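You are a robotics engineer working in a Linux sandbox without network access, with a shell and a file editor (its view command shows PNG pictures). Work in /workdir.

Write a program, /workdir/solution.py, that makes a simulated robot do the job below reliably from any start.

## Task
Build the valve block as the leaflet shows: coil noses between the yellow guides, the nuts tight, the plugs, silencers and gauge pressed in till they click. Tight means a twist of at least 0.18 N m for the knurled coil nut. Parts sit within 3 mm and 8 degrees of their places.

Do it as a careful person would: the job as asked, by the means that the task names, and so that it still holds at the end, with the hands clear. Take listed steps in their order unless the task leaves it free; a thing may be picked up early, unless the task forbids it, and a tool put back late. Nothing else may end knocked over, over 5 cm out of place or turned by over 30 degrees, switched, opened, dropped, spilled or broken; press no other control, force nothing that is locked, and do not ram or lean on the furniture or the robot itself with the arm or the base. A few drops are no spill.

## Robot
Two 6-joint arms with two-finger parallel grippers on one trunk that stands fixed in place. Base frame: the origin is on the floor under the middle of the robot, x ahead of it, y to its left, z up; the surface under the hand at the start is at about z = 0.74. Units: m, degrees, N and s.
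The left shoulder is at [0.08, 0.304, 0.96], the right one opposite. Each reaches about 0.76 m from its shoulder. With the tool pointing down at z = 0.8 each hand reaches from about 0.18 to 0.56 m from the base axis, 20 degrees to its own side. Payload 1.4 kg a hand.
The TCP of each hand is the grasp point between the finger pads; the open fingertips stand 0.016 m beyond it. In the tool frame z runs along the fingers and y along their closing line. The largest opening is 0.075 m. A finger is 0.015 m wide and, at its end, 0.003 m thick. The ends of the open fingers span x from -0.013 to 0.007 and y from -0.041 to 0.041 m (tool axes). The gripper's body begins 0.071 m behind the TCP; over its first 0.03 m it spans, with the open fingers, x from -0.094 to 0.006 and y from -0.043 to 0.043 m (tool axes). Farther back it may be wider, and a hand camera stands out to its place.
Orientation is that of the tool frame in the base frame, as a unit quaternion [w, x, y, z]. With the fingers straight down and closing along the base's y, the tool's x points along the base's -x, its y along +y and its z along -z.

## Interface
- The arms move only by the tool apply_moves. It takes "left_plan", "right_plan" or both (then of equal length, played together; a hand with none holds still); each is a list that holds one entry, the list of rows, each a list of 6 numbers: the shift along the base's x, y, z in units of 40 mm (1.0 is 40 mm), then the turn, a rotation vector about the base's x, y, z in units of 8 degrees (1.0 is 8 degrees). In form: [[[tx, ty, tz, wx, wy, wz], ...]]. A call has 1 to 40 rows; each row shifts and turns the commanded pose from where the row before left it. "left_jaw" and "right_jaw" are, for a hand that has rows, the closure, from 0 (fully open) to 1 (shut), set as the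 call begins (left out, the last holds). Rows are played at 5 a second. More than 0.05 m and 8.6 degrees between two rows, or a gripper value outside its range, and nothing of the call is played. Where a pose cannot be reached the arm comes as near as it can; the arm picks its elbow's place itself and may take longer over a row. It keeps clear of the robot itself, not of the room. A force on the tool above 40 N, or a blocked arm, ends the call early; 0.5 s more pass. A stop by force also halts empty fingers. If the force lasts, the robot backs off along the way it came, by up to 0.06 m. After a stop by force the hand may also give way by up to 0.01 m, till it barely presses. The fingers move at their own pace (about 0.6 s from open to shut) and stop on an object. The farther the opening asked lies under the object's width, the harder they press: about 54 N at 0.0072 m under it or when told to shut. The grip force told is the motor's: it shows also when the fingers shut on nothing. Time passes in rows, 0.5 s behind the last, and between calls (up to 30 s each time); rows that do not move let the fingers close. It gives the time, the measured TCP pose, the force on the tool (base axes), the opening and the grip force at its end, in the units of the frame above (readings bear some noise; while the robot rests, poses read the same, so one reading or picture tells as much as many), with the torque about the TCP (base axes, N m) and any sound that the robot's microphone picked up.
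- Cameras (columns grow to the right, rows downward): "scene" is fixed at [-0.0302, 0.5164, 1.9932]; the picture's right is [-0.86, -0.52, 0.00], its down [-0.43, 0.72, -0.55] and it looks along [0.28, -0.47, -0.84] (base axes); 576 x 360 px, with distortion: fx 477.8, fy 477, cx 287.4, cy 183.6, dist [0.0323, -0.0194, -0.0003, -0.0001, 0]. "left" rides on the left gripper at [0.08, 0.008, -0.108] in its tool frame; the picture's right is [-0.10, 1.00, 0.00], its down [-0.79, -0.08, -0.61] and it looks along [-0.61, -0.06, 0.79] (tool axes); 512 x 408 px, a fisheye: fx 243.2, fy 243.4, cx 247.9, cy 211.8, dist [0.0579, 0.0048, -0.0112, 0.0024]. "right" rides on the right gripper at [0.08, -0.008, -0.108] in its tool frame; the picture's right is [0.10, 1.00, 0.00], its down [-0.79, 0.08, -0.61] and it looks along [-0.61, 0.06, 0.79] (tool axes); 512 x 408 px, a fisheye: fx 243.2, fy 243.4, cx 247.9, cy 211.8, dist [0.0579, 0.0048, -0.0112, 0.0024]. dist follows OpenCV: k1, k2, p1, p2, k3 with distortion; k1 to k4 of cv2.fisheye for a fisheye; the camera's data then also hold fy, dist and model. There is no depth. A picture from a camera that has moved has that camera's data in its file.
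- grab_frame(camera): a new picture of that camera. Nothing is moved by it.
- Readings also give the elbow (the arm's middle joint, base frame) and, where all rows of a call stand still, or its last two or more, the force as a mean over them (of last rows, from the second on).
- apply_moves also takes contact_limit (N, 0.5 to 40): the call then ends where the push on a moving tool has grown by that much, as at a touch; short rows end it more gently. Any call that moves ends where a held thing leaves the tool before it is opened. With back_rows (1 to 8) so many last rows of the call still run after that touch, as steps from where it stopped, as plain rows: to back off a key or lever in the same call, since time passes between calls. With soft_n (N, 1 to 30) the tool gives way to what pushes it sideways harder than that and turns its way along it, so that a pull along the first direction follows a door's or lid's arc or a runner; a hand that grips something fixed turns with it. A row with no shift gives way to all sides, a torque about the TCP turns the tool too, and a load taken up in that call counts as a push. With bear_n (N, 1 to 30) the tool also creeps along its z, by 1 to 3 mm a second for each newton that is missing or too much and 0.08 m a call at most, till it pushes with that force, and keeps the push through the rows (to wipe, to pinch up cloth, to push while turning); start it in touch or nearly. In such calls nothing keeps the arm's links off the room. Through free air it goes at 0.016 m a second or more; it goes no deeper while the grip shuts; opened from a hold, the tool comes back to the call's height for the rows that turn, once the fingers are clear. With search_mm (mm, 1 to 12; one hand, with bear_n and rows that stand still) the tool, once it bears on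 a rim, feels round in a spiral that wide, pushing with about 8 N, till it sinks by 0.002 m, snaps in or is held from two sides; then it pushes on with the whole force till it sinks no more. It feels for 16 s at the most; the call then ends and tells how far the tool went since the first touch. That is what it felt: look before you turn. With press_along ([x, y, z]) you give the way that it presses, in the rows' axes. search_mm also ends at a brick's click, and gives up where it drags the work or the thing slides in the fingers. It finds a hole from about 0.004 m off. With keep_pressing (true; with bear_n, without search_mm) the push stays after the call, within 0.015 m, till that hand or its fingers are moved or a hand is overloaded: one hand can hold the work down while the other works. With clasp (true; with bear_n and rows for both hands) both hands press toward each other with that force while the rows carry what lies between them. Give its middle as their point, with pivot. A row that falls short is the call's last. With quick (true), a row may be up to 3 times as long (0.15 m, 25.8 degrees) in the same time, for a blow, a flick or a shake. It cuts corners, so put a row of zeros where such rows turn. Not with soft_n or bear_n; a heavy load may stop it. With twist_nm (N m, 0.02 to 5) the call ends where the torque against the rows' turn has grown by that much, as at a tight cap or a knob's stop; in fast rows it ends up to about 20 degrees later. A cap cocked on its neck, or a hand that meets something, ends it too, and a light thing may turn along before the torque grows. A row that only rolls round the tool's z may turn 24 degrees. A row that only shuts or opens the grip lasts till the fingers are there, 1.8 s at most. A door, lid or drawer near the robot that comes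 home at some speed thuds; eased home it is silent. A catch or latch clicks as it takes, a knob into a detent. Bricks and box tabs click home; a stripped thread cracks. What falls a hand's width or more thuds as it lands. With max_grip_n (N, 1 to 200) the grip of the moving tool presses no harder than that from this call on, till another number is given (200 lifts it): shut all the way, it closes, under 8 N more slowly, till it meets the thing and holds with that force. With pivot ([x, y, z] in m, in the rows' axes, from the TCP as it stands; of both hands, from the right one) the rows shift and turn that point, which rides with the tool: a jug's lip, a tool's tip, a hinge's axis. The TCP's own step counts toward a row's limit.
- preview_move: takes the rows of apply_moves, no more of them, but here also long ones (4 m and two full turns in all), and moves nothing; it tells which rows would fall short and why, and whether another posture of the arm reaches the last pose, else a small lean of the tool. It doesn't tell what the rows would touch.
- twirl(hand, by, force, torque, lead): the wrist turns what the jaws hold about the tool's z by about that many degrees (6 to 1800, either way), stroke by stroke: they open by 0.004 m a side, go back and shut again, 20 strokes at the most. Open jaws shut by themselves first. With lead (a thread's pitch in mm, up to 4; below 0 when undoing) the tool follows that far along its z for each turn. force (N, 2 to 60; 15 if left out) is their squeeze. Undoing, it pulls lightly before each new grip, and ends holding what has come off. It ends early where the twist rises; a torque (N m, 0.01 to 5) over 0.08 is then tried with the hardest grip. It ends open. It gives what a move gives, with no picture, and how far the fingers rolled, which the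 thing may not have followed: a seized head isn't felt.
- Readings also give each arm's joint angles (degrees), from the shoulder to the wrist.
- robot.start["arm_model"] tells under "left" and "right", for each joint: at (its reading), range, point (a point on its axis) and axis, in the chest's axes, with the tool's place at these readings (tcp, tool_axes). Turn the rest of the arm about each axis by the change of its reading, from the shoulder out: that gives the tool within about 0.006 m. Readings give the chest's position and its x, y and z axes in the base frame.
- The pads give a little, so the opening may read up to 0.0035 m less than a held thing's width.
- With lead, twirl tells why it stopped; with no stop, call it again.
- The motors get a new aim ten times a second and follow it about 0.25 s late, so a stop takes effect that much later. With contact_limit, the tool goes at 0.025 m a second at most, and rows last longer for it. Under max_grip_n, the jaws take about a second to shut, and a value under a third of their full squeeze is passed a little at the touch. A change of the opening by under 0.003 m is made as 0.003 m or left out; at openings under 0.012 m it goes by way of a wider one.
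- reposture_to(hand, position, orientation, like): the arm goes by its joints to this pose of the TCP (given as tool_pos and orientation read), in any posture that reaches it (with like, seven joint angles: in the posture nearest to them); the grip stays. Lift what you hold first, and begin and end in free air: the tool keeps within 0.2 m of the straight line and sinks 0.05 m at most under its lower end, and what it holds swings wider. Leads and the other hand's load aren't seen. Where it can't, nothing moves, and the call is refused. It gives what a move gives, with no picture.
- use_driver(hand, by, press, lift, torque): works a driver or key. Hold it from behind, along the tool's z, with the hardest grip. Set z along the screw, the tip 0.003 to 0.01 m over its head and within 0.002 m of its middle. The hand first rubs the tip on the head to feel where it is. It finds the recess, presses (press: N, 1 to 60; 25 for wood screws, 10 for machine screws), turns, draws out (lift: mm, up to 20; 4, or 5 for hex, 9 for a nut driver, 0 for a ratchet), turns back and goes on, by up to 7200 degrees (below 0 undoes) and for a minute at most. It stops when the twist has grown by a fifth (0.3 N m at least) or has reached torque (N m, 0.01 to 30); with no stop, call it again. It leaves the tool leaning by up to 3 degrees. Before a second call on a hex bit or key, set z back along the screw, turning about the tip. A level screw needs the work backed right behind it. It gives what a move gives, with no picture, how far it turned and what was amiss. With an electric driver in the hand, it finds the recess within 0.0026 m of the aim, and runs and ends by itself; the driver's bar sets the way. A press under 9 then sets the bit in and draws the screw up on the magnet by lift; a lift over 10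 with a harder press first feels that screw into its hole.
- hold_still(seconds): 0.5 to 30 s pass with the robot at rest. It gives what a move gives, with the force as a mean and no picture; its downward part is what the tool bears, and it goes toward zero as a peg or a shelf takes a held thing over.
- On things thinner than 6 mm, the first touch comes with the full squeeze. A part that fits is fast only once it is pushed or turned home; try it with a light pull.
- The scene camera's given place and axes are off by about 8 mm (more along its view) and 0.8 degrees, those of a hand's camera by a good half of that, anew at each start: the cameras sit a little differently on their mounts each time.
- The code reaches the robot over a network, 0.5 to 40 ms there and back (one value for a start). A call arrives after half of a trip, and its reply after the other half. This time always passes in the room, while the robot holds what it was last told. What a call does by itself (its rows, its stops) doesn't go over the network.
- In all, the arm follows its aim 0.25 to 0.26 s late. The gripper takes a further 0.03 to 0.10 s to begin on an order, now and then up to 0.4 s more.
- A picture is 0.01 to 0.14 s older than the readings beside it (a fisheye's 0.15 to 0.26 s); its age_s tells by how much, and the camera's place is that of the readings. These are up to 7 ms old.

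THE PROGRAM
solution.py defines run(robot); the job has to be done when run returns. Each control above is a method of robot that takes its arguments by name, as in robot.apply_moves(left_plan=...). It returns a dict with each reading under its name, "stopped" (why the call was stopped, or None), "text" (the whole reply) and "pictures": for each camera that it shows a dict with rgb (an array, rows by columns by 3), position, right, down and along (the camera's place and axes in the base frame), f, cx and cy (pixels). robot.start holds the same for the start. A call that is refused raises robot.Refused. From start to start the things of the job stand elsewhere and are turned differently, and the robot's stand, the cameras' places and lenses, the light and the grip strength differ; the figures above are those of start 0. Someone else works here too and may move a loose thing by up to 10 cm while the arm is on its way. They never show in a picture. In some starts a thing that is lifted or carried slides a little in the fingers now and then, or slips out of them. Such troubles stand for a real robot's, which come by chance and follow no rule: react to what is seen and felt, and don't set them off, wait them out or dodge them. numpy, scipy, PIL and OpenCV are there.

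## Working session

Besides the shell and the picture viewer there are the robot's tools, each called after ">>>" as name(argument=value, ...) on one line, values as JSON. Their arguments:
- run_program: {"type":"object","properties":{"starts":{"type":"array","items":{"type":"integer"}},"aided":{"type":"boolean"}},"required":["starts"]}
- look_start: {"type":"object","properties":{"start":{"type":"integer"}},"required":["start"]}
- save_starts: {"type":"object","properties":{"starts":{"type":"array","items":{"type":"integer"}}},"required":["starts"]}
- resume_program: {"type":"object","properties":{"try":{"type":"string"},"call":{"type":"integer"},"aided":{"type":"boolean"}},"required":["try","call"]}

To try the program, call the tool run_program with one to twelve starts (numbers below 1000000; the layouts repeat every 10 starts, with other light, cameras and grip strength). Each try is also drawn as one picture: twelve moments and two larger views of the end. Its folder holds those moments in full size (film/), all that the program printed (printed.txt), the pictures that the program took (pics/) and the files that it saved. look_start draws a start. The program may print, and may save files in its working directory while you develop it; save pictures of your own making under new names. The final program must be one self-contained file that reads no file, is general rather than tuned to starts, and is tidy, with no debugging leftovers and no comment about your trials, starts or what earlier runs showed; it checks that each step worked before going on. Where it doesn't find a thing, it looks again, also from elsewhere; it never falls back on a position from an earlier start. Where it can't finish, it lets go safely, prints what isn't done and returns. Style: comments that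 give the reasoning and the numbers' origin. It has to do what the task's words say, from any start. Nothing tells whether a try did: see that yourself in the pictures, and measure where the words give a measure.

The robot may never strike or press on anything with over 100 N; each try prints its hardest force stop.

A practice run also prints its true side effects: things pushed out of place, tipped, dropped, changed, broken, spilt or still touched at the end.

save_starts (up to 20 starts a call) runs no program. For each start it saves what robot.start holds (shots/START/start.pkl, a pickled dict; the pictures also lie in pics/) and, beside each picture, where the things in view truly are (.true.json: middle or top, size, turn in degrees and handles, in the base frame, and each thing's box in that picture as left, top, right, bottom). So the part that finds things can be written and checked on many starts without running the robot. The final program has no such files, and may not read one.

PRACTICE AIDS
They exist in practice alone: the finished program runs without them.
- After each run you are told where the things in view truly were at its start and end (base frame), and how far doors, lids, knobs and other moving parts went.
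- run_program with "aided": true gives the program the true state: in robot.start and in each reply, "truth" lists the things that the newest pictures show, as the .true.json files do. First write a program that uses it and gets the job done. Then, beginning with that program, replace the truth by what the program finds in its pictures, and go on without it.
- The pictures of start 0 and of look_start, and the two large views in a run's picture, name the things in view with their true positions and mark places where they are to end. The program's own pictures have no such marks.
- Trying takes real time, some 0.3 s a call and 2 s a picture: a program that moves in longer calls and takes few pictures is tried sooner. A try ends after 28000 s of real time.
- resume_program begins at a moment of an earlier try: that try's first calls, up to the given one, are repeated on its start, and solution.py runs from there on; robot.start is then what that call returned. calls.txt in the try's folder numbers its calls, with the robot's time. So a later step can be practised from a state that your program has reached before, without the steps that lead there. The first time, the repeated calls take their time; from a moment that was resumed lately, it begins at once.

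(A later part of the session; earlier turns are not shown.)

```bash
cd /workdir; cat src/10_geom.py src/20_vision.py
```

```text
import functools
import itertools

import cv2
import numpy as np
from scipy.linalg import block_diag
from scipy.spatial.transform import Rotation

# ---------------------------------------------------------------------------
# Geometry.  Lengths are in mm and poses are 4x4 matrices; metres appear only
# where the robot is spoken to.
# ---------------------------------------------------------------------------

UP = np.array([0.0, 0.0, 1.0])
DEG = np.pi / 180


def rotation(vector):
    return cv2.Rodrigues(np.asarray(vector, float))[0]


def rotation_vector(matrix):
    return Rotation.from_matrix(matrix).as_rotvec()


def pose(position=(0, 0, 0), matrix=None):
    out = np.eye(4)
    out[:3, 3] = position
    if matrix is not None:
        out[:3, :3] = matrix
    return out


def upright(x, y, z, yaw=0.0):
    return pose((x, y, z), rotation(UP * yaw))


def inverse(p):
    return np.linalg.inv(p)


def carry(p, points):
    return np.asarray(points, float) @ p[:3, :3].T + p[:3, 3]


def nudge(six):
    """The pose of a shift (first three) and a rotation vector (last three)."""
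    return pose(six[:3], rotation(six[3:6]))


def as_six(p):
    return np.r_[p[:3, 3], rotation_vector(p[:3, :3])]


def shifted(p, shift):
    return pose(shift) @ p


def turned(p, vector, about):
    """The pose p, turned by a rotation vector about a point (outer frame)."""
    r = rotation(vector)
    return pose(about - r @ about, r) @ p


def moved(p, six):
    """The pose p, shifted and turned about its own origin along the outer axes."""
    return pose(p[:3, 3] + six[:3], rotation(six[3:6]) @ p[:3, :3])


def difference(p, q):
    """The six numbers that move q to p."""
    return np.r_[p[:3, 3] - q[:3, 3], rotation_vector(p[:3, :3] @ q[:3, :3].T)]


def blend(p, q, share):
    """The pose this share of the straight way from p to q."""
    return moved(p, share * difference(q, p))


def yaw_of(p):
    return np.arctan2(p[1, 0] - p[0, 1], p[0, 0] + p[1, 1])


def lean_of(p):
    return np.arccos(np.clip(p[2, 2], -1, 1))


def wrap(angle, period=2 * np.pi):
    return (angle + period / 2) % period - period / 2


def norm(v):
    return np.linalg.norm(v, axis=-1)


def unit(v):
    return v / np.maximum(norm(v), 1e-9)[..., None]


# ---------------------------------------------------------------------------
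# Pictures, and things modelled as boxes and upright cylinders.
# ---------------------------------------------------------------------------

# Measured in pictures balanced on the bench top: each material's colour (RGB) from above
# and as a wall, and the spread of its tones (see `tones`).
COLOURS = {
    "bench": ((108, 145, 176), (108, 145, 176), (0.22, 0.04, 0.02)),
    "alu": ((140, 145, 149), (71, 79, 83), (0.25, 0.04, 0.02)),
    "steel": ((102, 112, 116), (65, 72, 75), (0.3, 0.06, 0.02)),
    "plate": ((65, 70, 74), (37, 50, 62), (0.22, 0.04, 0.02)),
    "grey": ((110, 117, 125), (55, 64, 70), (0.22, 0.04, 0.02)),
    "black": ((48, 51, 54), (18, 21, 23), (0.22, 0.05, 0.02)),
    "hole": ((8, 8, 7), (8, 8, 7), (0.3, 0.35, 0.1)),
    "yellow": ((165, 141, 70), (76, 69, 32), (0.28, 0.2, 0.07)),
    "brass": ((120, 105, 55), (59, 53, 29), (0.28, 0.25, 0.08)),
    "blue": ((54, 84, 156), (16, 31, 62), (0.28, 0.2, 0.03)),
    "orange": ((192, 106, 51), (105, 58, 29), (0.22, 0.22, 0.06)),
    "white": ((198, 204, 206), (122, 132, 133), (0.22, 0.04, 0.02)),
    "label": ((130, 135, 138), (71, 77, 80), (0.3, 0.04, 0.02)),
    "lamp": ((185, 173, 127), (185, 173, 127), (0.25, 0.2, 0.05)),
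}
MATERIALS = list(COLOURS)
PALETTE, WALL_PALETTE, TONE_SPREAD = (np.array(column, float) for column in zip(*COLOURS.values()))
# Brightness and two colour differences; colour edges are the most telling ones.
OPPONENT = np.array([[0.33, 0.34, 0.33], [0.8, 0.0, -0.8], [-0.5, 1.0, -0.5]])
QUARTER_TURN = np.array([[0.0, 1.0], [-1.0, 0.0]])


class View:
    """One picture with its lens; `pose` is the camera's place in the world."""

    def __init__(self, picture, gain=None):
        self.focal = np.array([picture["f"], picture["fy"]])
        self.centre = np.array([picture["cx"], picture["cy"]])
        self.dist = np.array(picture["dist"], float)
        self.pose = pose(1000 * np.array(picture["position"]), Rotation.from_matrix(
            np.c_[picture["right"], picture["down"], picture["along"]]).as_matrix())
        rgb = picture["rgb"].astype(np.float32)
        rows, columns = np.indices(rgb.shape[:2])
        # The fisheye's corners are black beyond this radius.
        self.free = np.hypot(columns - self.centre[0], rows - self.centre[1]) < 276
        self.gain = self._balance(rgb) if gain is None else gain
        self.rgb = cv2.GaussianBlur(rgb, (0, 0), 0.6) * self.gain
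        self.image = self.rgb @ OPPONENT.T.astype(np.float32)

    def _balance(self, rgb):
        """Gains that give the bench, the largest bluish area, its standard colour."""
        pixels = cv2.blur(rgb, (5, 5))[::4, ::4][self.free[::4, ::4]] + 1
        blueness = np.log(pixels[:, 2] / pixels[:, 0])
        light = pixels[:, 2] > 0.5 * np.percentile(pixels[:, 2], 80)
        bench = pixels[light & (np.abs(blueness - np.percentile(blueness[light], 85)) < 0.12)]
        return (PALETTE[0] / np.median(bench[bench[:, 2] >= np.median(bench[:, 2])], axis=0)).astype(np.float32)

    def _bent(self, angle):
        k, square = self.dist, angle * angle
        return angle * (1 + square * (k[0] + square * (k[1] + square * (k[2] + square * k[3]))))

    def project_local(self, points):
        radius = np.maximum(np.hypot(points[..., 0], points[..., 1]), 1e-9)
        angle = np.minimum(np.arctan2(radius, points[..., 2]), 1.4)
        return points[..., :2] * (self._bent(angle) / radius)[..., None] * self.focal + self.centre

    def project(self, points):
        return self.project_local(carry(inverse(self.pose), points))

    def rays(self, pixels):
        """World directions of these pixels."""
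        flat = (np.asarray(pixels, float) - self.centre) / self.focal
        radius = np.maximum(norm(flat), 1e-9)
        angles = np.linspace(0, 1.4, 400)
        angle = np.interp(radius, self._bent(angles), angles)
        local = np.concatenate([flat * (np.sin(angle) / radius)[..., None], np.cos(angle)[..., None]], -1)
        return local @ self.pose[:3, :3].T

    def on_level(self, pixels, height):
        rays = self.rays(pixels)
        eye = self.pose[:3, 3]
        return eye + rays * ((height - eye[2]) / np.minimum(rays[..., 2], -0.02))[..., None]

    def sees(self, pixels):
        """Whether these pixels lie in the picture and are not hidden by the hand."""
        u, v = np.rint(pixels[..., 0]).astype(int), np.rint(pixels[..., 1]).astype(int)
        rows, columns = self.free.shape
        inside = (u >= 2) & (u < columns - 2) & (v >= 2) & (v < rows - 2)
        return inside & self.free[np.clip(v, 0, rows - 1), np.clip(u, 0, columns - 1)]

    def sample(self, pixels, image=None):
        image = self.image if image is None else image
        flat = pixels.reshape(-1, 2).astype(np.float32)
        # cv2.remap wants a map with short sides.
        grid = np.resize(flat, (len(flat) // 1024 + 1, 1024, 2))
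        values = cv2.remap(image, grid, None, cv2.INTER_LINEAR, borderMode=cv2.BORDER_REPLICATE)
        return values.reshape(-1, *image.shape[2:])[:len(flat)].reshape(*pixels.shape[:-1], *image.shape[2:])


def box(x, y, z, material):
    return (False, (x[0], y[0], z[0]), (x[1], y[1], z[1]), material)


def slab(x, y, half_x, half_y, z, material):
    return box((x - half_x, x + half_x), (y - half_y, y + half_y), z, material)


def rod(x, y, radius, z, material):
    return (True, (x - radius, y - radius, z[0]), (x + radius, y + radius, z[1]), material)


def mark(height):
    """The z range of a flat marking, such as the mouth of a bore."""
    return (height - 0.05, height + 0.05)


class Shape:
    """A union of boxes and upright cylinders."""

    def __init__(self, solids):
        self.round = np.array([s[0] for s in solids])
        self.low = np.array([s[1] for s in solids], float)
        self.high = np.array([s[2] for s in solids], float)
        self.material = np.array([MATERIALS.index(s[3]) for s in solids])
        self.middle, self.half = (self.low + self.high) / 2, (self.high - self.low) / 2
        self.height = self.high[:, 2].max()
        self.radius = np.where(self.round, norm(self.middle[:, :2]) + self.half[:, 0],
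                               norm(np.abs(self.middle[:, :2]) + self.half[:, :2])).max()
        self.bound = np.hypot(self.radius, self.height / 2)
        self.corners = np.array(list(itertools.product(*zip(self.low.min(0), self.high.max(0)))))
        self._lay_edges()

    def _lay_edges(self):
        """Points along all edges, as (solid, place in its unit box, direction)."""
        rows = []
        for i, half in enumerate(self.half):
            thin = half < 0.2
            if self.round[i]:
                count = int(np.clip(half[0] * 3, 12, 40))
                for a in np.arange(count) * 2 * np.pi / count:
                    rows += [(i, np.cos(a), np.sin(a), z, -np.sin(a), np.cos(a), 0) for z in (1, -1)[:2 - thin[2]]]
                continue
            for axis in np.flatnonzero(~thin):
                b, c = (axis + 1) % 3, (axis + 2) % 3
                count = int(np.clip(half[axis] * 0.7, 2, 10) + half[axis] / 8)
                for sb in (1, -1)[:2 - thin[b]]:
                    for sc in (1, -1)[:2 - thin[c]]:
                        for along in (np.arange(count) + 1) * 2 / (count + 1) - 1:
                            place = np.zeros(3)
                            place[[axis, b, c]] = along, sb, sc
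                            rows.append((i, *place, *np.eye(3)[axis]))
        self._edges = np.array(rows, float)

    def edges(self, eye):
        """Edge points with their directions, the cylinders' outlines from `eye` included."""
        rows = [self._edges]
        for i in np.flatnonzero(self.round & (self.half[:, 2] > 1)):
            to_eye = eye[:2] - self.middle[i, :2]
            spread = np.arccos(min(self.half[i, 0] / max(norm(to_eye), 1e-6), 1))
            count = int(np.clip(self.half[i, 2] * 0.8, 1, 10))
            for a in np.arctan2(to_eye[1], to_eye[0]) + np.array([-spread, spread]):
                rows.append([(i, np.cos(a), np.sin(a), z, 0, 0, 1)
                             for z in (np.arange(count) + 1) * 2 / (count + 1) - 1])
        rows = np.vstack(rows)
        solid = rows[:, 0].astype(int)
        return self.middle[solid] + rows[:, 1:4] * self.half[solid], rows[:, 4:], solid

    def cast(self, eye, rays):
        """Distance, material and surface normal where the rays first meet the shape."""
        rays = np.where(np.abs(rays) < 1e-9, 1e-9, rays)
        a, b = (self.low - eye)[None] / rays[:, None], (self.high - eye)[None] / rays[:, None]
        enter, leave = np.minimum(a, b), np.maximum(a, b)
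        if self.round.any():
            offset = eye[:2] - self.middle[self.round, :2]
            flat = (rays[:, :2] ** 2).sum(1)[:, None]
            mid = -(rays[:, :2] @ offset.T) / flat
            square = mid ** 2 - ((offset ** 2).sum(1) - self.half[self.round, 0] ** 2) / flat
            chord = np.where(square > 0, np.sqrt(np.abs(square)), -1e6)
            enter[:, self.round, :2] = (mid - chord)[..., None]
            leave[:, self.round, :2] = (mid + chord)[..., None]
        near = np.maximum(np.maximum(enter[..., 0], enter[..., 1]), enter[..., 2])
        far = np.minimum(np.minimum(leave[..., 0], leave[..., 1]), leave[..., 2])
        near[(near > far) | (near < 0)] = np.inf
        solid, each = near.argmin(1), np.arange(len(rays))
        distance = near[each, solid]
        axis = enter[each, solid].argmax(1)
        normal = -np.eye(3)[axis] * np.sign(rays)
        wall = self.round[solid] & (axis < 2) & np.isfinite(distance)
        normal[wall] = unit((eye + rays[wall] * distance[wall, None] - self.middle[solid[wall]]) * (1, 1, 0))
        return distance, self.material[solid], normal

    def clearance(self, points):
        """Distance from each point to the shape; below zero inside it."""
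        offset = np.abs(points[:, None] - self.middle)
        gap = offset - self.half
        gap[:, self.round, 0] = norm(offset[:, self.round, :2]) - self.half[self.round, 0]
        gap[:, self.round, 1] = -1e3
        return (norm(np.maximum(gap, 0)) + np.minimum(gap.max(2), 0)).min(1)


class Body:
    """A shape at a place in the world."""

    def __init__(self, name, shape, place):
        self.name, self.shape, self.pose = name, shape, place
        self.state = "loose"

    @property
    def position(self):
        return self.pose[:3, 3]


def cast(view, bodies, rays):
    """Distance, material, normal and body number that these rays from the camera meet."""
    eye = view.pose[:3, 3]
    distance = np.full(len(rays), np.inf)
    material, owner = np.zeros(len(rays), int), np.full(len(rays), -1)
    normal = np.tile(UP, (len(rays), 1))
    for number, body in enumerate(bodies):
        to_middle = carry(body.pose, UP * body.shape.height / 2) - eye
        near = np.flatnonzero(norm(np.cross(rays, to_middle)) < body.shape.bound)
        if not len(near):
            continue
        turn = body.pose[:3, :3]
        d, m, n = body.shape.cast((eye - body.position) @ turn, rays[near] @ turn)
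        first = d < distance[near]
        hit = near[first]
        distance[hit], material[hit], normal[hit], owner[hit] = d[first], m[first], n[first] @ turn.T, number
    return distance, material, normal, owner


def shaded(material, normal):
    """Expected colour: the light comes from above, so walls are darker than tops."""
    up = np.clip(normal[:, 2:], 0, 1)
    return PALETTE[material] * up + WALL_PALETTE[material] * (1 - up)


def visible_edges(view, body, scene):
    """The body's edge points that the camera sees, each with the colour step expected across it."""
    eye = view.pose[:3, 3]
    local, along, solid = body.shape.edges(carry(inverse(body.pose), eye))
    points = carry(body.pose, local)
    pixels = view.project(points)
    keep = np.flatnonzero(view.sees(pixels))
    keep = keep[cast(view, scene, unit(points[keep] - eye))[0] > norm(points[keep] - eye) - 0.4]
    local, along, solid, points, pixels = local[keep], along[keep], solid[keep], points[keep], pixels[keep]
    tangent = view.project(points + 0.5 * along @ body.pose[:3, :3].T) - pixels
    across = unit(tangent) @ QUARTER_TURN
    (d0, m0, n0, _), (d1, m1, n1, _) = (cast(view, scene, view.rays(pixels + s * across)) for s in (-1.3, 1.3))
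    step = (shaded(m1, n1) - shaded(m0, n0)) @ OPPONENT.T
    # Where two flush faces of one material meet there is nothing to see.
    flush = (m0 == m1) & ((n0 * n1).sum(1) > 0.9) & (np.abs(np.minimum(d0, 1e4) - np.minimum(d1, 1e4)) < 8)
    keep = ~flush & (norm(tangent) > 0.12)
    # The sign of a step between like greys depends on the lamps, so it is left open.
    step[(m0 == m1) | (norm(step) < 35)] = 0
    return local[keep], along[keep], step[keep], solid[keep]


def seek_edges(view, pixels, across, step, reach):
    """How far each expected edge lies from its pixel, along `across`, and how clear it is (0 to 1)."""
    offsets = np.arange(-np.ceil(reach) - 1.5, np.ceil(reach) + 1.6, 0.5)
    line = pixels[:, None] + offsets[:, None] * across[:, None]
    beside = across[:, None, ::-1] * (1, -1)
    profile = sum(view.sample(line + s * beside) for s in (-1, 0, 1)) / 3
    slope = profile[:, 4:] - profile[:, :-4]
    size = norm(slope)
    agree = (slope * unit(step)[:, None]).sum(2)
    score = np.where(norm(step)[:, None] > 0, np.maximum(agree, 0) ** 2 / (size + 1e-6), 0.6 * size)
    level = (profile[:, 4:, 0] + profile[:, :-4, 0]) / 2 + 40
    left, mid, right = score[:, :-2], score[:, 1:-1], score[:, 2:]
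    clear = (mid / level[:, 1:-1]) * ((mid >= left) & (mid > right) & view.sees(line[:, 3:-3]))
    best = (np.sqrt(clear) * np.exp(-0.5 * (offsets[3:-3] / (0.8 * reach)) ** 2)).argmax(1)
    at = np.arange(len(best)), best
    fine = 0.25 * (left[at] - right[at]) / np.minimum(left[at] - 2 * mid[at] + right[at], -1e-6)
    return offsets[3:-3][best] + np.clip(fine, -0.3, 0.3), np.clip((clear[at] - 0.03) / 0.15, 0, 1)


def edge_terms(view, points, along, step, reach):
    """Pixel misses of world edge points, their clearness, and pixels per mm of motion."""
    pixels = view.project(points)
    across = unit(view.project(points + 0.5 * along) - pixels) @ QUARTER_TURN
    miss, clear = seek_edges(view, pixels, across, step, reach)
    gain = np.stack([((view.project(points + 0.1 * e) - pixels) * across).sum(1) * 10 for e in np.eye(3)], 1)
    return miss, clear, gain


def best_shift(view, scene, bodies, reach):
    """The level shift of these bodies, within `reach`, at which their edges agree best with the picture."""
    edges = [visible_edges(view, body, scene) for body in bodies]
    points = np.vstack([carry(body.pose, edge[0]) for body, edge in zip(bodies, edges)])
    along = np.vstack([edge[1] @ body.pose[:3, :3].T for body, edge in zip(bodies, edges)])
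    step = np.vstack([edge[2] for edge in edges])
    keep = np.flatnonzero(norm(step) > 0)
    keep = keep[::len(keep) // 400 + 1]
    points, along, step = points[keep], along[keep], unit(step[keep])
    across = 2.5 * unit(view.project(points + 0.5 * along) - view.project(points)) @ QUARTER_TURN
    grid = np.arange(-reach, reach + 1, 2.0)
    shifts = np.stack(np.meshgrid(grid, grid, [0]), -1).reshape(-1, 3)
    pixels = view.project(points + shifts[:, None])
    a, b = view.sample(pixels - across), view.sample(pixels + across)
    agree = ((b - a) * step).sum(2) / ((a[..., 0] + b[..., 0]) / 2 + 40)
    score = (np.clip(agree, -0.1, 0.25) * view.sees(pixels)).sum(1)
    # Along a lone straight edge all shifts are equally good; the least is taken.
    return shifts[((score + 1) * (1 - 0.15 * norm(shifts) / reach)).argmax()]


def robust_step(rows, miss, clear, reach, prior, offset):
    """Least squares for the edge misses, with outliers weighted down and a Gaussian prior."""
    change = np.zeros(rows.shape[1])
    for width in np.geomspace(reach, max(0.3 * reach, 0.6), 5):
        # Neighbouring points share their errors, so each counts as one of 1 px.
        weight = clear / (1 + ((miss - rows @ change) / width) ** 2) ** 2
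        information = rows.T @ (rows * weight[:, None])
        change = np.linalg.solve(information + prior, rows.T @ (weight * miss) - prior @ offset)
    return change, information


def spread(shift=(0, 0, 0), degrees=(0, 0, 0), axes=np.eye(3)):
    """The covariance of a pose with these deviations along and about the given axes."""
    both = block_diag(axes, axes)
    return both @ np.diag(np.r_[np.maximum(shift, 1e-3), np.maximum(degrees, 1e-3) * DEG] ** 2) @ both.T


FIXED = spread()


def fit(view, scene, free, camera_covariance=None, reaches=(6, 4, 2.5, 1.5, 1.5)):
    """Move bodies, and the camera if it is given a covariance, till their edges match the picture.

    `free` maps each body to be matched to the covariance of its place, in its own axes.
    Gives each body's share of edge points that were found, the number that were looked
    for, and what the picture tells about the camera's place (an information matrix).
    """
    bodies = list(free)
    prior = block_diag(*(np.linalg.inv(covariance) for covariance in
                         (FIXED if camera_covariance is None else camera_covariance, *free.values())))
    offset = np.zeros(len(prior))
    for stage, reach in enumerate(reaches):
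        if stage % 2 == 0:
            edges = [visible_edges(view, body, scene) for body in bodies]
        rows, misses, clears = [], [], []
        for number, (body, (local, along, step, _)) in enumerate(zip(bodies, edges)):
            points, turn = carry(body.pose, local), body.pose[:3, :3]
            miss, clear, gain = edge_terms(view, points, along @ turn.T, step, reach)
            row = np.zeros((len(miss), len(prior)))
            row[:, :6] = -np.c_[gain, np.cross(points - view.pose[:3, 3], gain)]
            row[:, 6 * number + 6:6 * number + 12] = np.c_[gain @ turn, np.cross(local, gain @ turn)]
            rows.append(row), misses.append(miss), clears.append(clear)
        change, information = robust_step(np.vstack(rows), np.concatenate(misses), np.concatenate(clears),
                                          reach, prior, offset)
        offset += change
        view.pose = moved(view.pose, change[:6])
        for number, body in enumerate(bodies):
            body.pose = body.pose @ nudge(change[6 * number + 6:6 * number + 12])
    count = {body: len(miss) for body, miss in zip(bodies, misses)}
    share = {body: ((np.abs(miss - row @ change) < 0.9) & (clear > 0.15)).sum() / max(len(miss), 1)
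             for body, row, miss, clear in zip(bodies, rows, misses, clears)}
    rest = information[6:, 6:] + prior[6:, 6:]
    return share, count, information[:6, :6] - information[:6, 6:] @ np.linalg.solve(rest, information[6:, :6])
```

```bash
cd /workdir; cat src/25_search.py src/30_things.py src/40_kinematics.py src/45_hand.py
```

```text
# ---------------------------------------------------------------------------
# Finding things by their colours.  Edges give a place to a fraction of a
# millimetre, but only from nearby; colours find it from anywhere.
# ---------------------------------------------------------------------------

def tones(rgb):
    """Brightness and two colour ratios as logarithms, so that shade changes only the first."""
    log = np.log(rgb + 15)
    return np.stack([log.mean(-1), log[..., 0] - log[..., 2], log[..., 1] - (log[..., 0] + log[..., 2]) / 2], -1)


# A surface is a material seen either as a wall (even number) or from above (odd).
SURFACE_TONES = tones(np.stack([WALL_PALETTE, PALETTE], 1).reshape(-1, 3))
# Walls take on some of the bench's blue.
SURFACE_SPREAD = np.stack([np.maximum(TONE_SPREAD, (0, 0.08, 0.025)), TONE_SPREAD], 1).reshape(-1, 3)


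def surface_of(material, normal):
    return 2 * material + (normal[..., 2] > 0.5)


def likeness(tone, surface):
    """The density of these tones on that surface; long tails allow for glints and shadows."""
    spread = SURFACE_SPREAD[surface]
    return (1 + (((tone - SURFACE_TONES[surface]) / spread) ** 2).sum(-1) / 8) ** -5.5 / spread.prod(-1)


def commonness(tone):
    """The density of these tones on any surface at all."""
    return np.mean([likeness(tone, s) for s in range(len(SURFACE_TONES))], axis=0) + 2


def search(view, scene, shape, places, reach, cell, count=4):
    """The best matches, as (score, pose), of the shape shifted level from any of these poses.

    The picture is flattened onto the level of the shape's middle, where a shift of the
    thing is a shift of its image.  `scene` is what else is known to be there.  The score
    is the mean gain in log likelihood over the thing's pixels, times their area in mm^2.
    """
    eye = view.pose[:3, 3]
    middle = np.mean([carry(p, UP * shape.height / 2) for p in places], axis=0)
    corners = np.vstack([carry(p, shape.corners) for p in places])
    if eye[2] < corners[:, 2].max() + 15:
        return []
    cover = eye + (corners - eye) * ((middle[2] - eye[2]) / (corners[:, 2:] - eye[2])) - middle
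    half, slide = np.ceil(np.abs(cover[:, :2]).max(0) / cell).astype(int) + 3, int(np.ceil(reach / cell))
    x, y = (np.arange(-n - slide, n + slide + 1) * cell for n in half)
    ground = middle + np.stack([*np.meshgrid(x, y, indexing="ij"), np.zeros((len(x), len(y)))], -1)
    pixels, rays = view.project(ground), unit(ground - eye)
    tone, seen = tones(view.sample(pixels, view.rgb)), view.sees(pixels)
    depth, material, normal, _ = cast(view, scene, rays.reshape(-1, 3))
    known, common = likeness(tone, surface_of(material, normal).reshape(seen.shape)), commonness(tone)
    seen &= depth.reshape(seen.shape) > norm(ground - eye) - 1.5 * shape.bound

    @functools.lru_cache(None)
    def evidence(surface):
        """Without the thing, a pixel shows the known scene or something unknown, at even odds."""
        like = known if surface is None else likeness(tone, surface)
        return (np.log((0.9 * like + 0.1 * common) / (0.5 * known + 0.5 * common)) * seen).astype(np.float32)

    window = rays[slide:len(x) - slide, slide:len(y) - slide]
    matches = []
    for place in places:
        turn = place[:3, :3]
        distance, material, normal = shape.cast((eye - place[:3, 3]) @ turn, window.reshape(-1, 3) @ turn)
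        inside = np.isfinite(distance).reshape(window.shape[:2]).astype(np.uint8)
        surfaces = surface_of(material, normal @ turn.T).reshape(inside.shape)
        masks = {s: inside * (surfaces == s) for s in np.unique(surfaces[inside > 0])}
        masks[None] = cv2.dilate(inside, np.ones((7, 7))) - cv2.dilate(inside, np.ones((3, 3)))
        score = sum(cv2.matchTemplate(evidence(s), mask.astype(np.float32), cv2.TM_CCORR) for s, mask in masks.items())
        peaks = np.argwhere(score == cv2.dilate(score, np.ones((7, 7))))
        for i, j in peaks[np.argsort(-score[tuple(peaks.T)])[:count]]:
            matches.append((score[i, j] * cell ** 2, shifted(place, ((i - slide) * cell, (j - slide) * cell, 0))))
    return sorted(matches, key=lambda match: -match[0])


def distinct(matches, distance, angle, count):
    """The best matches that differ from each other in place or in turn."""
    kept = []
    for score, place in matches:
        gaps = [difference(place, other) for _, other in kept]
        if all(norm(gap[:3]) > distance or norm(gap[3:]) > angle for gap in gaps):
            kept.append((score, place))
            if len(kept) == count:
                break
    return kept
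# ---------------------------------------------------------------------------
# The things of the job, measured from close-up pictures.  Each has its origin
# in the middle of its foot; a coil has it on the axis of its bore.
# ---------------------------------------------------------------------------

VALVES = (-58.0, 0.0, 58.0)      # x of the three valves along the manifold
STEM_Y, SOCKET_Y = 26.2, -38.0
EXHAUSTS = ((118.3, 3.1), (118.3, 43.1))
GAUGE_PORT = (-118.1, 22.1)
NESTS = (-60.0, 0.0, 60.0)       # x of the places along a holder
HOLDER_PLATE = slab(0, 0, 88, 64, (1.5, 10), "grey")
LEAFLET_ON_STAND = pose((0, 0, 6), rotation((0, 30 * DEG, 0)))
BENCH_TOP = 740.0


def well(x, y, outer, inner, z, material):
    """The four walls of a rectangular socket."""
    mid, half = np.add(outer, inner) / 2, np.subtract(outer, inner) / 2
    return ([slab(x + s * mid[0], y, half[0], outer[1], z, material) for s in (-1, 1)]
            + [slab(x, y + s * mid[1], outer[0], half[1], z, material) for s in (-1, 1)])


def manifold_solids():
    solids = [slab(0, 0, 150, 66, (0, 10), "plate"),
              box((-86.9, 86.9), (-57.1, -10.6), (10, 41), "grey"),
              box((-94.4, 94.4), (-10.6, 56.5), (10, 40.7), "alu"),
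              box((-137.5, 137.5), (-10.6, 56.5), (10, 32.5), "alu"),
              rod(*GAUGE_PORT, 9.5, (32.5, 44.3), "brass"), rod(*GAUGE_PORT, 9.5, (44.3, 47), "black"),
              rod(*GAUGE_PORT, 6, mark(47), "hole")]
    solids += [rod(x, -43.1, 4, mark(13.1), "alu") for x in (-125.1, 125.1)]
    for port in EXHAUSTS:
        solids += [rod(*port, 8.5, (32.5, 45.7), "brass"), rod(*port, 8.6, (45.7, 46.2), "blue"),
                   rod(*port, 3.85, mark(46.2), "hole")]
    for x in VALVES:
        solids += [box((x - 15.7, x + 15.7), (-8.3, 53.5), (40.7, 62.7), "alu"),
                   rod(x, STEM_Y, 4.7, (62.7, 87.4), "steel"), rod(x, STEM_Y, 4.2, (87.4, 101.4), "steel")]
        solids += [slab(x + s * 10.2, 4.6, 2.25, 4.8, (62.7, 71.3), "yellow") for s in (-1, 1)]
        solids += [rod(x + s * 10, 49, 1.3, mark(63), "hole") for s in (-1, 1)]
        solids += well(x, SOCKET_Y, (10.3, 7.3), (7.3, 4.3), (41, 49.3), "black")
    return solids


def fittings_holder_solids():
    solids = [HOLDER_PLATE]
    for x in NESTS:
        solids += well(x, -35.8, (11, 8), (8.2, 5.1), (10, 17.8), "grey")
        solids.append(rod(x, 30.5, 9.2 if x > 0 else 8.3, (10, 24.5), "grey"))
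    return solids


SHAPES = {
    "manifold": Shape(manifold_solids()),
    "fittings holder": Shape(fittings_holder_solids()),
    "solenoid holder": Shape([HOLDER_PLATE] + [rod(x, y, 3.6, (10, 18), "grey") for x in NESTS for y in (-35.5, 36)]),
    "holder": Shape([HOLDER_PLATE]),
    "leaflet": Shape([slab(1, 0, 1, 211, (0, 302), "white")]),
    "coil": Shape([box((-12, 12), (-15.2, 14.8), (0, 29.5), "black"), box((-6.9, 6.9), (-27.7, -15.2), (1, 21.8), "grey"),
                   rod(0, 0, 4.95, mark(29.5), "hole")]
                  + [box(mark(s * 12), (-10.5, 10.5), (6.9, 24), "label") for s in (-1, 1)]),
    "nut": Shape([rod(0, 0, 12.8, (5.2, 16.3), "yellow"), rod(0, 0, 6.1, (0, 5.2), "yellow"),
                  rod(0, 0, 4.3, mark(16.3), "hole")]),
    "plug": Shape([slab(0, 0, 10.5, 7.7, (8, 26.8), "orange"), slab(0, 0, 7.2, 4.2, (0, 8), "black"),
                   rod(0, 0, 3, mark(28.4), "lamp")]),
    "silencer": Shape([rod(0, 0, 7.8, (19.4, 45), "white"), rod(0, 0, 7.9, (14.4, 19.4), "blue"),
                       rod(0, 0, 3.7, (0, 14.4), "blue")]),
    "gauge": Shape([rod(0, 0, 19.7, (24, 42.5), "black"), rod(0, 0, 18, mark(42.5), "white"),
                    rod(0, 0, 6, (0, 24), "brass")]),
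}
# ---------------------------------------------------------------------------
# The arm's geometry.  Joint angles (rad) are: azimuth, three pitches, the
# wrist's lean out of the arm's plane, and the roll.  Everything takes stacks.
# ---------------------------------------------------------------------------

# From robot.start["arm_model"]: link lengths, the forearm's kink, and the TCP
# as seen from the point where the last two axes cross.
SHOULDER_OUT, UPPER_ARM, FOREARM, WRIST_DROP, KINK = 20.0, 264.0, 252.2, 74.0, 13.76 * DEG
TCP_FROM_WRIST = np.array([44.0, 0.0, 166.0])
JOINT_LOW = np.array([-140, -88, 24, -88, -88, -118]) * DEG     # the elbow is kept 10 degrees short of straight
JOINT_HIGH = np.array([140, 118, 175, 88, 88, 118]) * DEG


def _plane(azimuth):
    c, s = np.cos(azimuth), np.sin(azimuth)
    return np.stack([c, s, 0 * c], -1), np.stack([-s, c, 0 * c], -1)


def _pitched(out, pitch):
    return out * np.sin(pitch)[..., None] + UP * np.cos(pitch)[..., None]


def forward(shoulder, q):
    """The tool's pose, and a point on each joint's axis with its direction."""
    q = np.moveaxis(np.asarray(q, float), -1, 0)
    out, side = _plane(q[0])
    pitch = q[1] + q[2] + q[3]
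    root = shoulder + SHOULDER_OUT * out
    elbow = root + UPPER_ARM * _pitched(out, q[1])
    knuckle = elbow + FOREARM * _pitched(out, q[1] + q[2] - KINK)
    ahead, back = _pitched(out, pitch), _pitched(out, pitch + np.pi / 2)
    wrist = knuckle + WRIST_DROP * ahead
    z = ahead * np.cos(q[4])[..., None] + side * np.sin(q[4])[..., None]
    x = back * np.cos(q[5])[..., None] + np.cross(z, back) * np.sin(q[5])[..., None]
    tool = np.zeros(q.shape[1:] + (4, 4))
    tool[..., :3, :] = np.stack([x, np.cross(z, x), z, wrist + TCP_FROM_WRIST[0] * x + TCP_FROM_WRIST[2] * z], -1)
    tool[..., 3, 3] = 1
    points = np.stack([shoulder + 0 * out, root, elbow, knuckle, wrist, wrist], -2)
    return tool, points, np.stack([UP + 0 * out, side, side, side, -back, z], -2)


def joints_for(shoulder, tool):
    """Elbow-up joint angles for tool poses; out of reach, the elbow's is beyond its range."""
    x, z = tool[..., :3, 0], tool[..., :3, 2]
    wrist = tool[..., :3, 3] - tool[..., :3, :3] @ TCP_FROM_WRIST - shoulder
    azimuth = np.arctan2(wrist[..., 1], wrist[..., 0])
    out, side = _plane(azimuth)
    lean = np.arcsin(np.clip((z * side).sum(-1), -1, 1))
    pitch = np.arctan2((z * out).sum(-1), z[..., 2]) % (2 * np.pi)
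    back = _pitched(out, pitch + np.pi / 2)
    roll = np.arctan2((x * np.cross(z, back)).sum(-1), (x * back).sum(-1))
    span = wrist - SHOULDER_OUT * out - WRIST_DROP * _pitched(out, pitch)
    cosine = ((span ** 2).sum(-1) - UPPER_ARM ** 2 - FOREARM ** 2) / (2 * UPPER_ARM * FOREARM)
    bend = np.arccos(np.clip(cosine, -1, 1)) - np.maximum(cosine - 1, 0)
    upper = (np.arctan2((span * out).sum(-1), span[..., 2])
             - np.arctan2(FOREARM * np.sin(bend), UPPER_ARM + FOREARM * np.cos(bend)))
    return np.stack([azimuth, upper, bend + KINK, pitch - upper - bend - KINK, lean, roll], -1)


def within_limits(q):
    """The nearest allowed angles; an elbow that is bent more keeps the wrist's direction and the hand's pitch."""
    short = np.maximum(JOINT_LOW[2] - q[..., 2:3], 0)
    return np.clip(q + short * (0, -0.49, 1, -0.51, 0, 0), JOINT_LOW, JOINT_HIGH)


def jacobian(points, axes, at):
    """Shift of the point `at` (first three rows) and turn (last three) per radian of each joint."""
    return np.swapaxes(np.concatenate([np.cross(axes, at[..., None, :] - points), axes], -1), -1, -2)


class Calibration:
    """Where the tool truly is for given joint readings, learnt from what the camera sees.

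    The readings' error is nearly all a constant offset of each joint, together with a shift
    and lean of the whole arm.  About 0.7 mm and 0.15 degrees remain, which `local` takes
    up around the place of the last picture.
    """

    PRIOR = np.r_[np.array([8, 2, 2, 3, 3, 3]) * DEG, 40, 40, 8, 0.7 * DEG, 0.7 * DEG]
    REMAINDER = np.diag(np.r_[[0.8] * 3, [0.17 * DEG] * 3] ** 2)

    def __init__(self, shoulder, mount):
        self.shoulder, self.mount = shoulder, mount
        self.error, self.covariance = np.zeros(11), np.diag(self.PRIOR ** 2)
        self.base, self.local = np.eye(4), np.eye(4)
        self.sightings = []

    def tool(self, q):
        return self.local @ self.base @ forward(self.shoulder, q + self.error[:6])[0]

    def joints(self, tool):
        return joints_for(self.shoulder, inverse(self.local @ self.base) @ tool) - self.error[:6]

    def _camera(self, q):
        """The camera's pose without `local`, and how it moves with each error."""
        tool, points, axes = forward(self.shoulder, q + self.error[:6])
        camera = tool @ self.mount
        lean = jacobian(np.tile(self.shoulder, (2, 1)), np.eye(3)[:2], camera[:3, 3])
        return self.base @ camera, np.c_[jacobian(points, axes, camera[:3, 3]), np.eye(6)[:, :3], lean]

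    def camera(self, q):
        """The camera's likeliest pose and its covariance."""
        camera, rows = self._camera(q)
        return self.local @ camera, rows @ self.covariance @ rows.T + self.REMAINDER

    def learn(self, q, camera, information):
        """Take in a camera pose that a picture gave, and fit the errors to all such sightings."""
        weight = information @ np.linalg.inv(np.eye(6) + self.REMAINDER @ information)
        # Near repeats tell nothing new; the newest stands for them.
        self.sightings = [s for s in self.sightings if np.abs(s[0] - q).max() > 4 * DEG] + [(q, camera, weight)]
        for _ in range(3):
            normal = np.diag(self.PRIOR ** -2)
            gradient = -normal @ self.error
            for joints, seen, weight in self.sightings:
                expected, rows = self._camera(joints)
                miss = difference(seen, expected)
                trust = weight / (1 + miss @ weight @ miss / 200) if len(self.sightings) > 4 else weight
                normal, gradient = normal + rows.T @ trust @ rows, gradient + rows.T @ trust @ miss
            self.covariance = np.linalg.inv(normal)
            self.error = self.error + self.covariance @ gradient
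            self.base = shifted(turned(np.eye(4), np.r_[self.error[9:], 0], self.shoulder), self.error[6:9])
        self.local = camera @ inverse(self._camera(q)[0])
# ---------------------------------------------------------------------------
# The hand as its own camera sees it.  Figures are the right hand's, in the tool
# frame, measured from pictures at several openings; the left is its mirror image.
# ---------------------------------------------------------------------------

FULL_OPENING = 75.0
# Corners of a finger, with y counted outward from its pad.
TIP, KNEE = np.array([7.38, 2.73, 15.5]), np.array([7.4, 7.51, -11.66])
HIP, ROOT = np.array([7.87, 24.48, -53.9]), np.array([9.97, 22.57, -62.22])
BACK_TIP, BACK_ROOT = np.array([-4.98, -0.46, 13.19]), np.array([-52.25, 2.36, -38.28])
# Edges of the open gripper's rack and housing that show between the fingers.
HOUSING_EDGES = np.array([[[9.38, -6.39, -64.82], [9.21, -24.59, -64.69]],
                          [[7.45, -2.67, -73.77], [5.51, -2.5, -70.16]],
                          [[1.01, 9.33, -70.64], [1.96, -1.84, -71.12]]])


def on_finger(points, opening, finger):
    return (np.asarray(points, float) + (0, opening / 2, 0)) * (1, finger, 1)


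def between(a, b, count):
    return a + np.linspace(0, 1, count)[:, None] * (np.asarray(b) - a)


def hand_outline(mirror):
    """Points on the open hand's outline, with directions such that the dark side is the same."""
    lines = [(*edge, count, 1) for edge, count in zip(HOUSING_EDGES, (8, 4, 6))]
    for finger in (1, -1):
        tip, knee, hip, root, back, heel = on_finger([TIP, KNEE, HIP, ROOT, BACK_TIP, BACK_ROOT], FULL_OPENING, finger)
        lines += [(tip, knee, 8, -finger), (knee, hip, 10, -finger), (hip, root, 3, -finger),
                  (0.85 * heel + 0.15 * back, back, 12, -finger)]
    flip = np.array([1, mirror, 1])
    return (np.vstack([between(a, b, count + 2)[1:-1] for a, b, count, _ in lines]) * flip,
            np.vstack([np.tile(unit(b - a) * sense * mirror, (count, 1)) for a, b, count, sense in lines]) * flip)


def find_mount(pictures, nominal, mirror):
    """The camera's true pose in the tool frame, from where the open fingers show in its pictures."""
    views = [View(picture) for picture in pictures]
    points, along = hand_outline(mirror)
    steps = np.arange(-12, 12.1, 1.5)
    shifts = np.stack(np.meshgrid(steps, steps, steps), -1).reshape(-1, 3)
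    contrast = 0
    for view in views:
        view.pose = nominal
        across = unit(view.project(points + 0.5 * along) - view.project(points)) @ QUARTER_TURN
        pixels, light = view.project(points - shifts[:, None]), np.log(view.image[..., 0] + 10)
        contrast += np.clip(view.sample(pixels + 2.5 * across, light) - view.sample(pixels - 2.5 * across, light),
                            -0.2, 0.5).mean(1)
    offset = np.r_[shifts[contrast.argmax()], 0, 0, 0]
    # The mounts scatter by about 4 mm and half a degree.
    prior = np.diag(1 / np.array([4, 4, 4, 0.008, 0.008, 0.008]) ** 2)
    for reach in (5, 3, 2, 1.5, 1.5):
        terms = []
        for view in views:
            view.pose = moved(nominal, offset)
            terms.append(edge_terms(view, points, along, np.tile([80.0, 0, 0], (len(points), 1)), reach))
        miss, clear, gain = (np.concatenate(term) for term in zip(*terms))
        rows = -np.c_[gain, np.cross(np.tile(points, (len(views), 1)) - views[0].pose[:3, 3], gain)]
        offset = offset + robust_step(rows, miss, 4 * clear / len(views), reach, prior, offset)[0]
    return moved(nominal, offset)


def hide_hand(view, mount, opening):
    """Take the hand's own pixels, and a rim of 2 px, out of what the view may use."""
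    waist = np.array([-28, 1, KNEE[2]])
    pieces = [[(10, y, z) for y in (-62, 62) for z in (-62, -140)] + [(-94, y, -62) for y in (-62, 62)]]
    for finger in (1, -1):
        pieces += [on_finger([TIP, KNEE, TIP * (1, 0, 1), KNEE * (1, 0, 1), BACK_TIP + (0, 0, 2.5), waist], opening, finger),
                   on_finger([KNEE, HIP, ROOT, KNEE * (1, 0, 1), ROOT * (1, 0, 1), waist, (-74, 3, ROOT[2])], opening, finger)]
    hand = np.zeros(view.free.shape, np.uint8)
    for corners in map(np.array, pieces):
        points = np.vstack([between(a, b, 5) for a in corners for b in corners])
        cv2.fillConvexPoly(hand, cv2.convexHull(np.rint(view.project_local(carry(inverse(mount), points))).astype(np.int32)), 1)
    view.free &= cv2.dilate(hand, cv2.getStructuringElement(cv2.MORPH_ELLIPSE, (5, 5))) == 0
```

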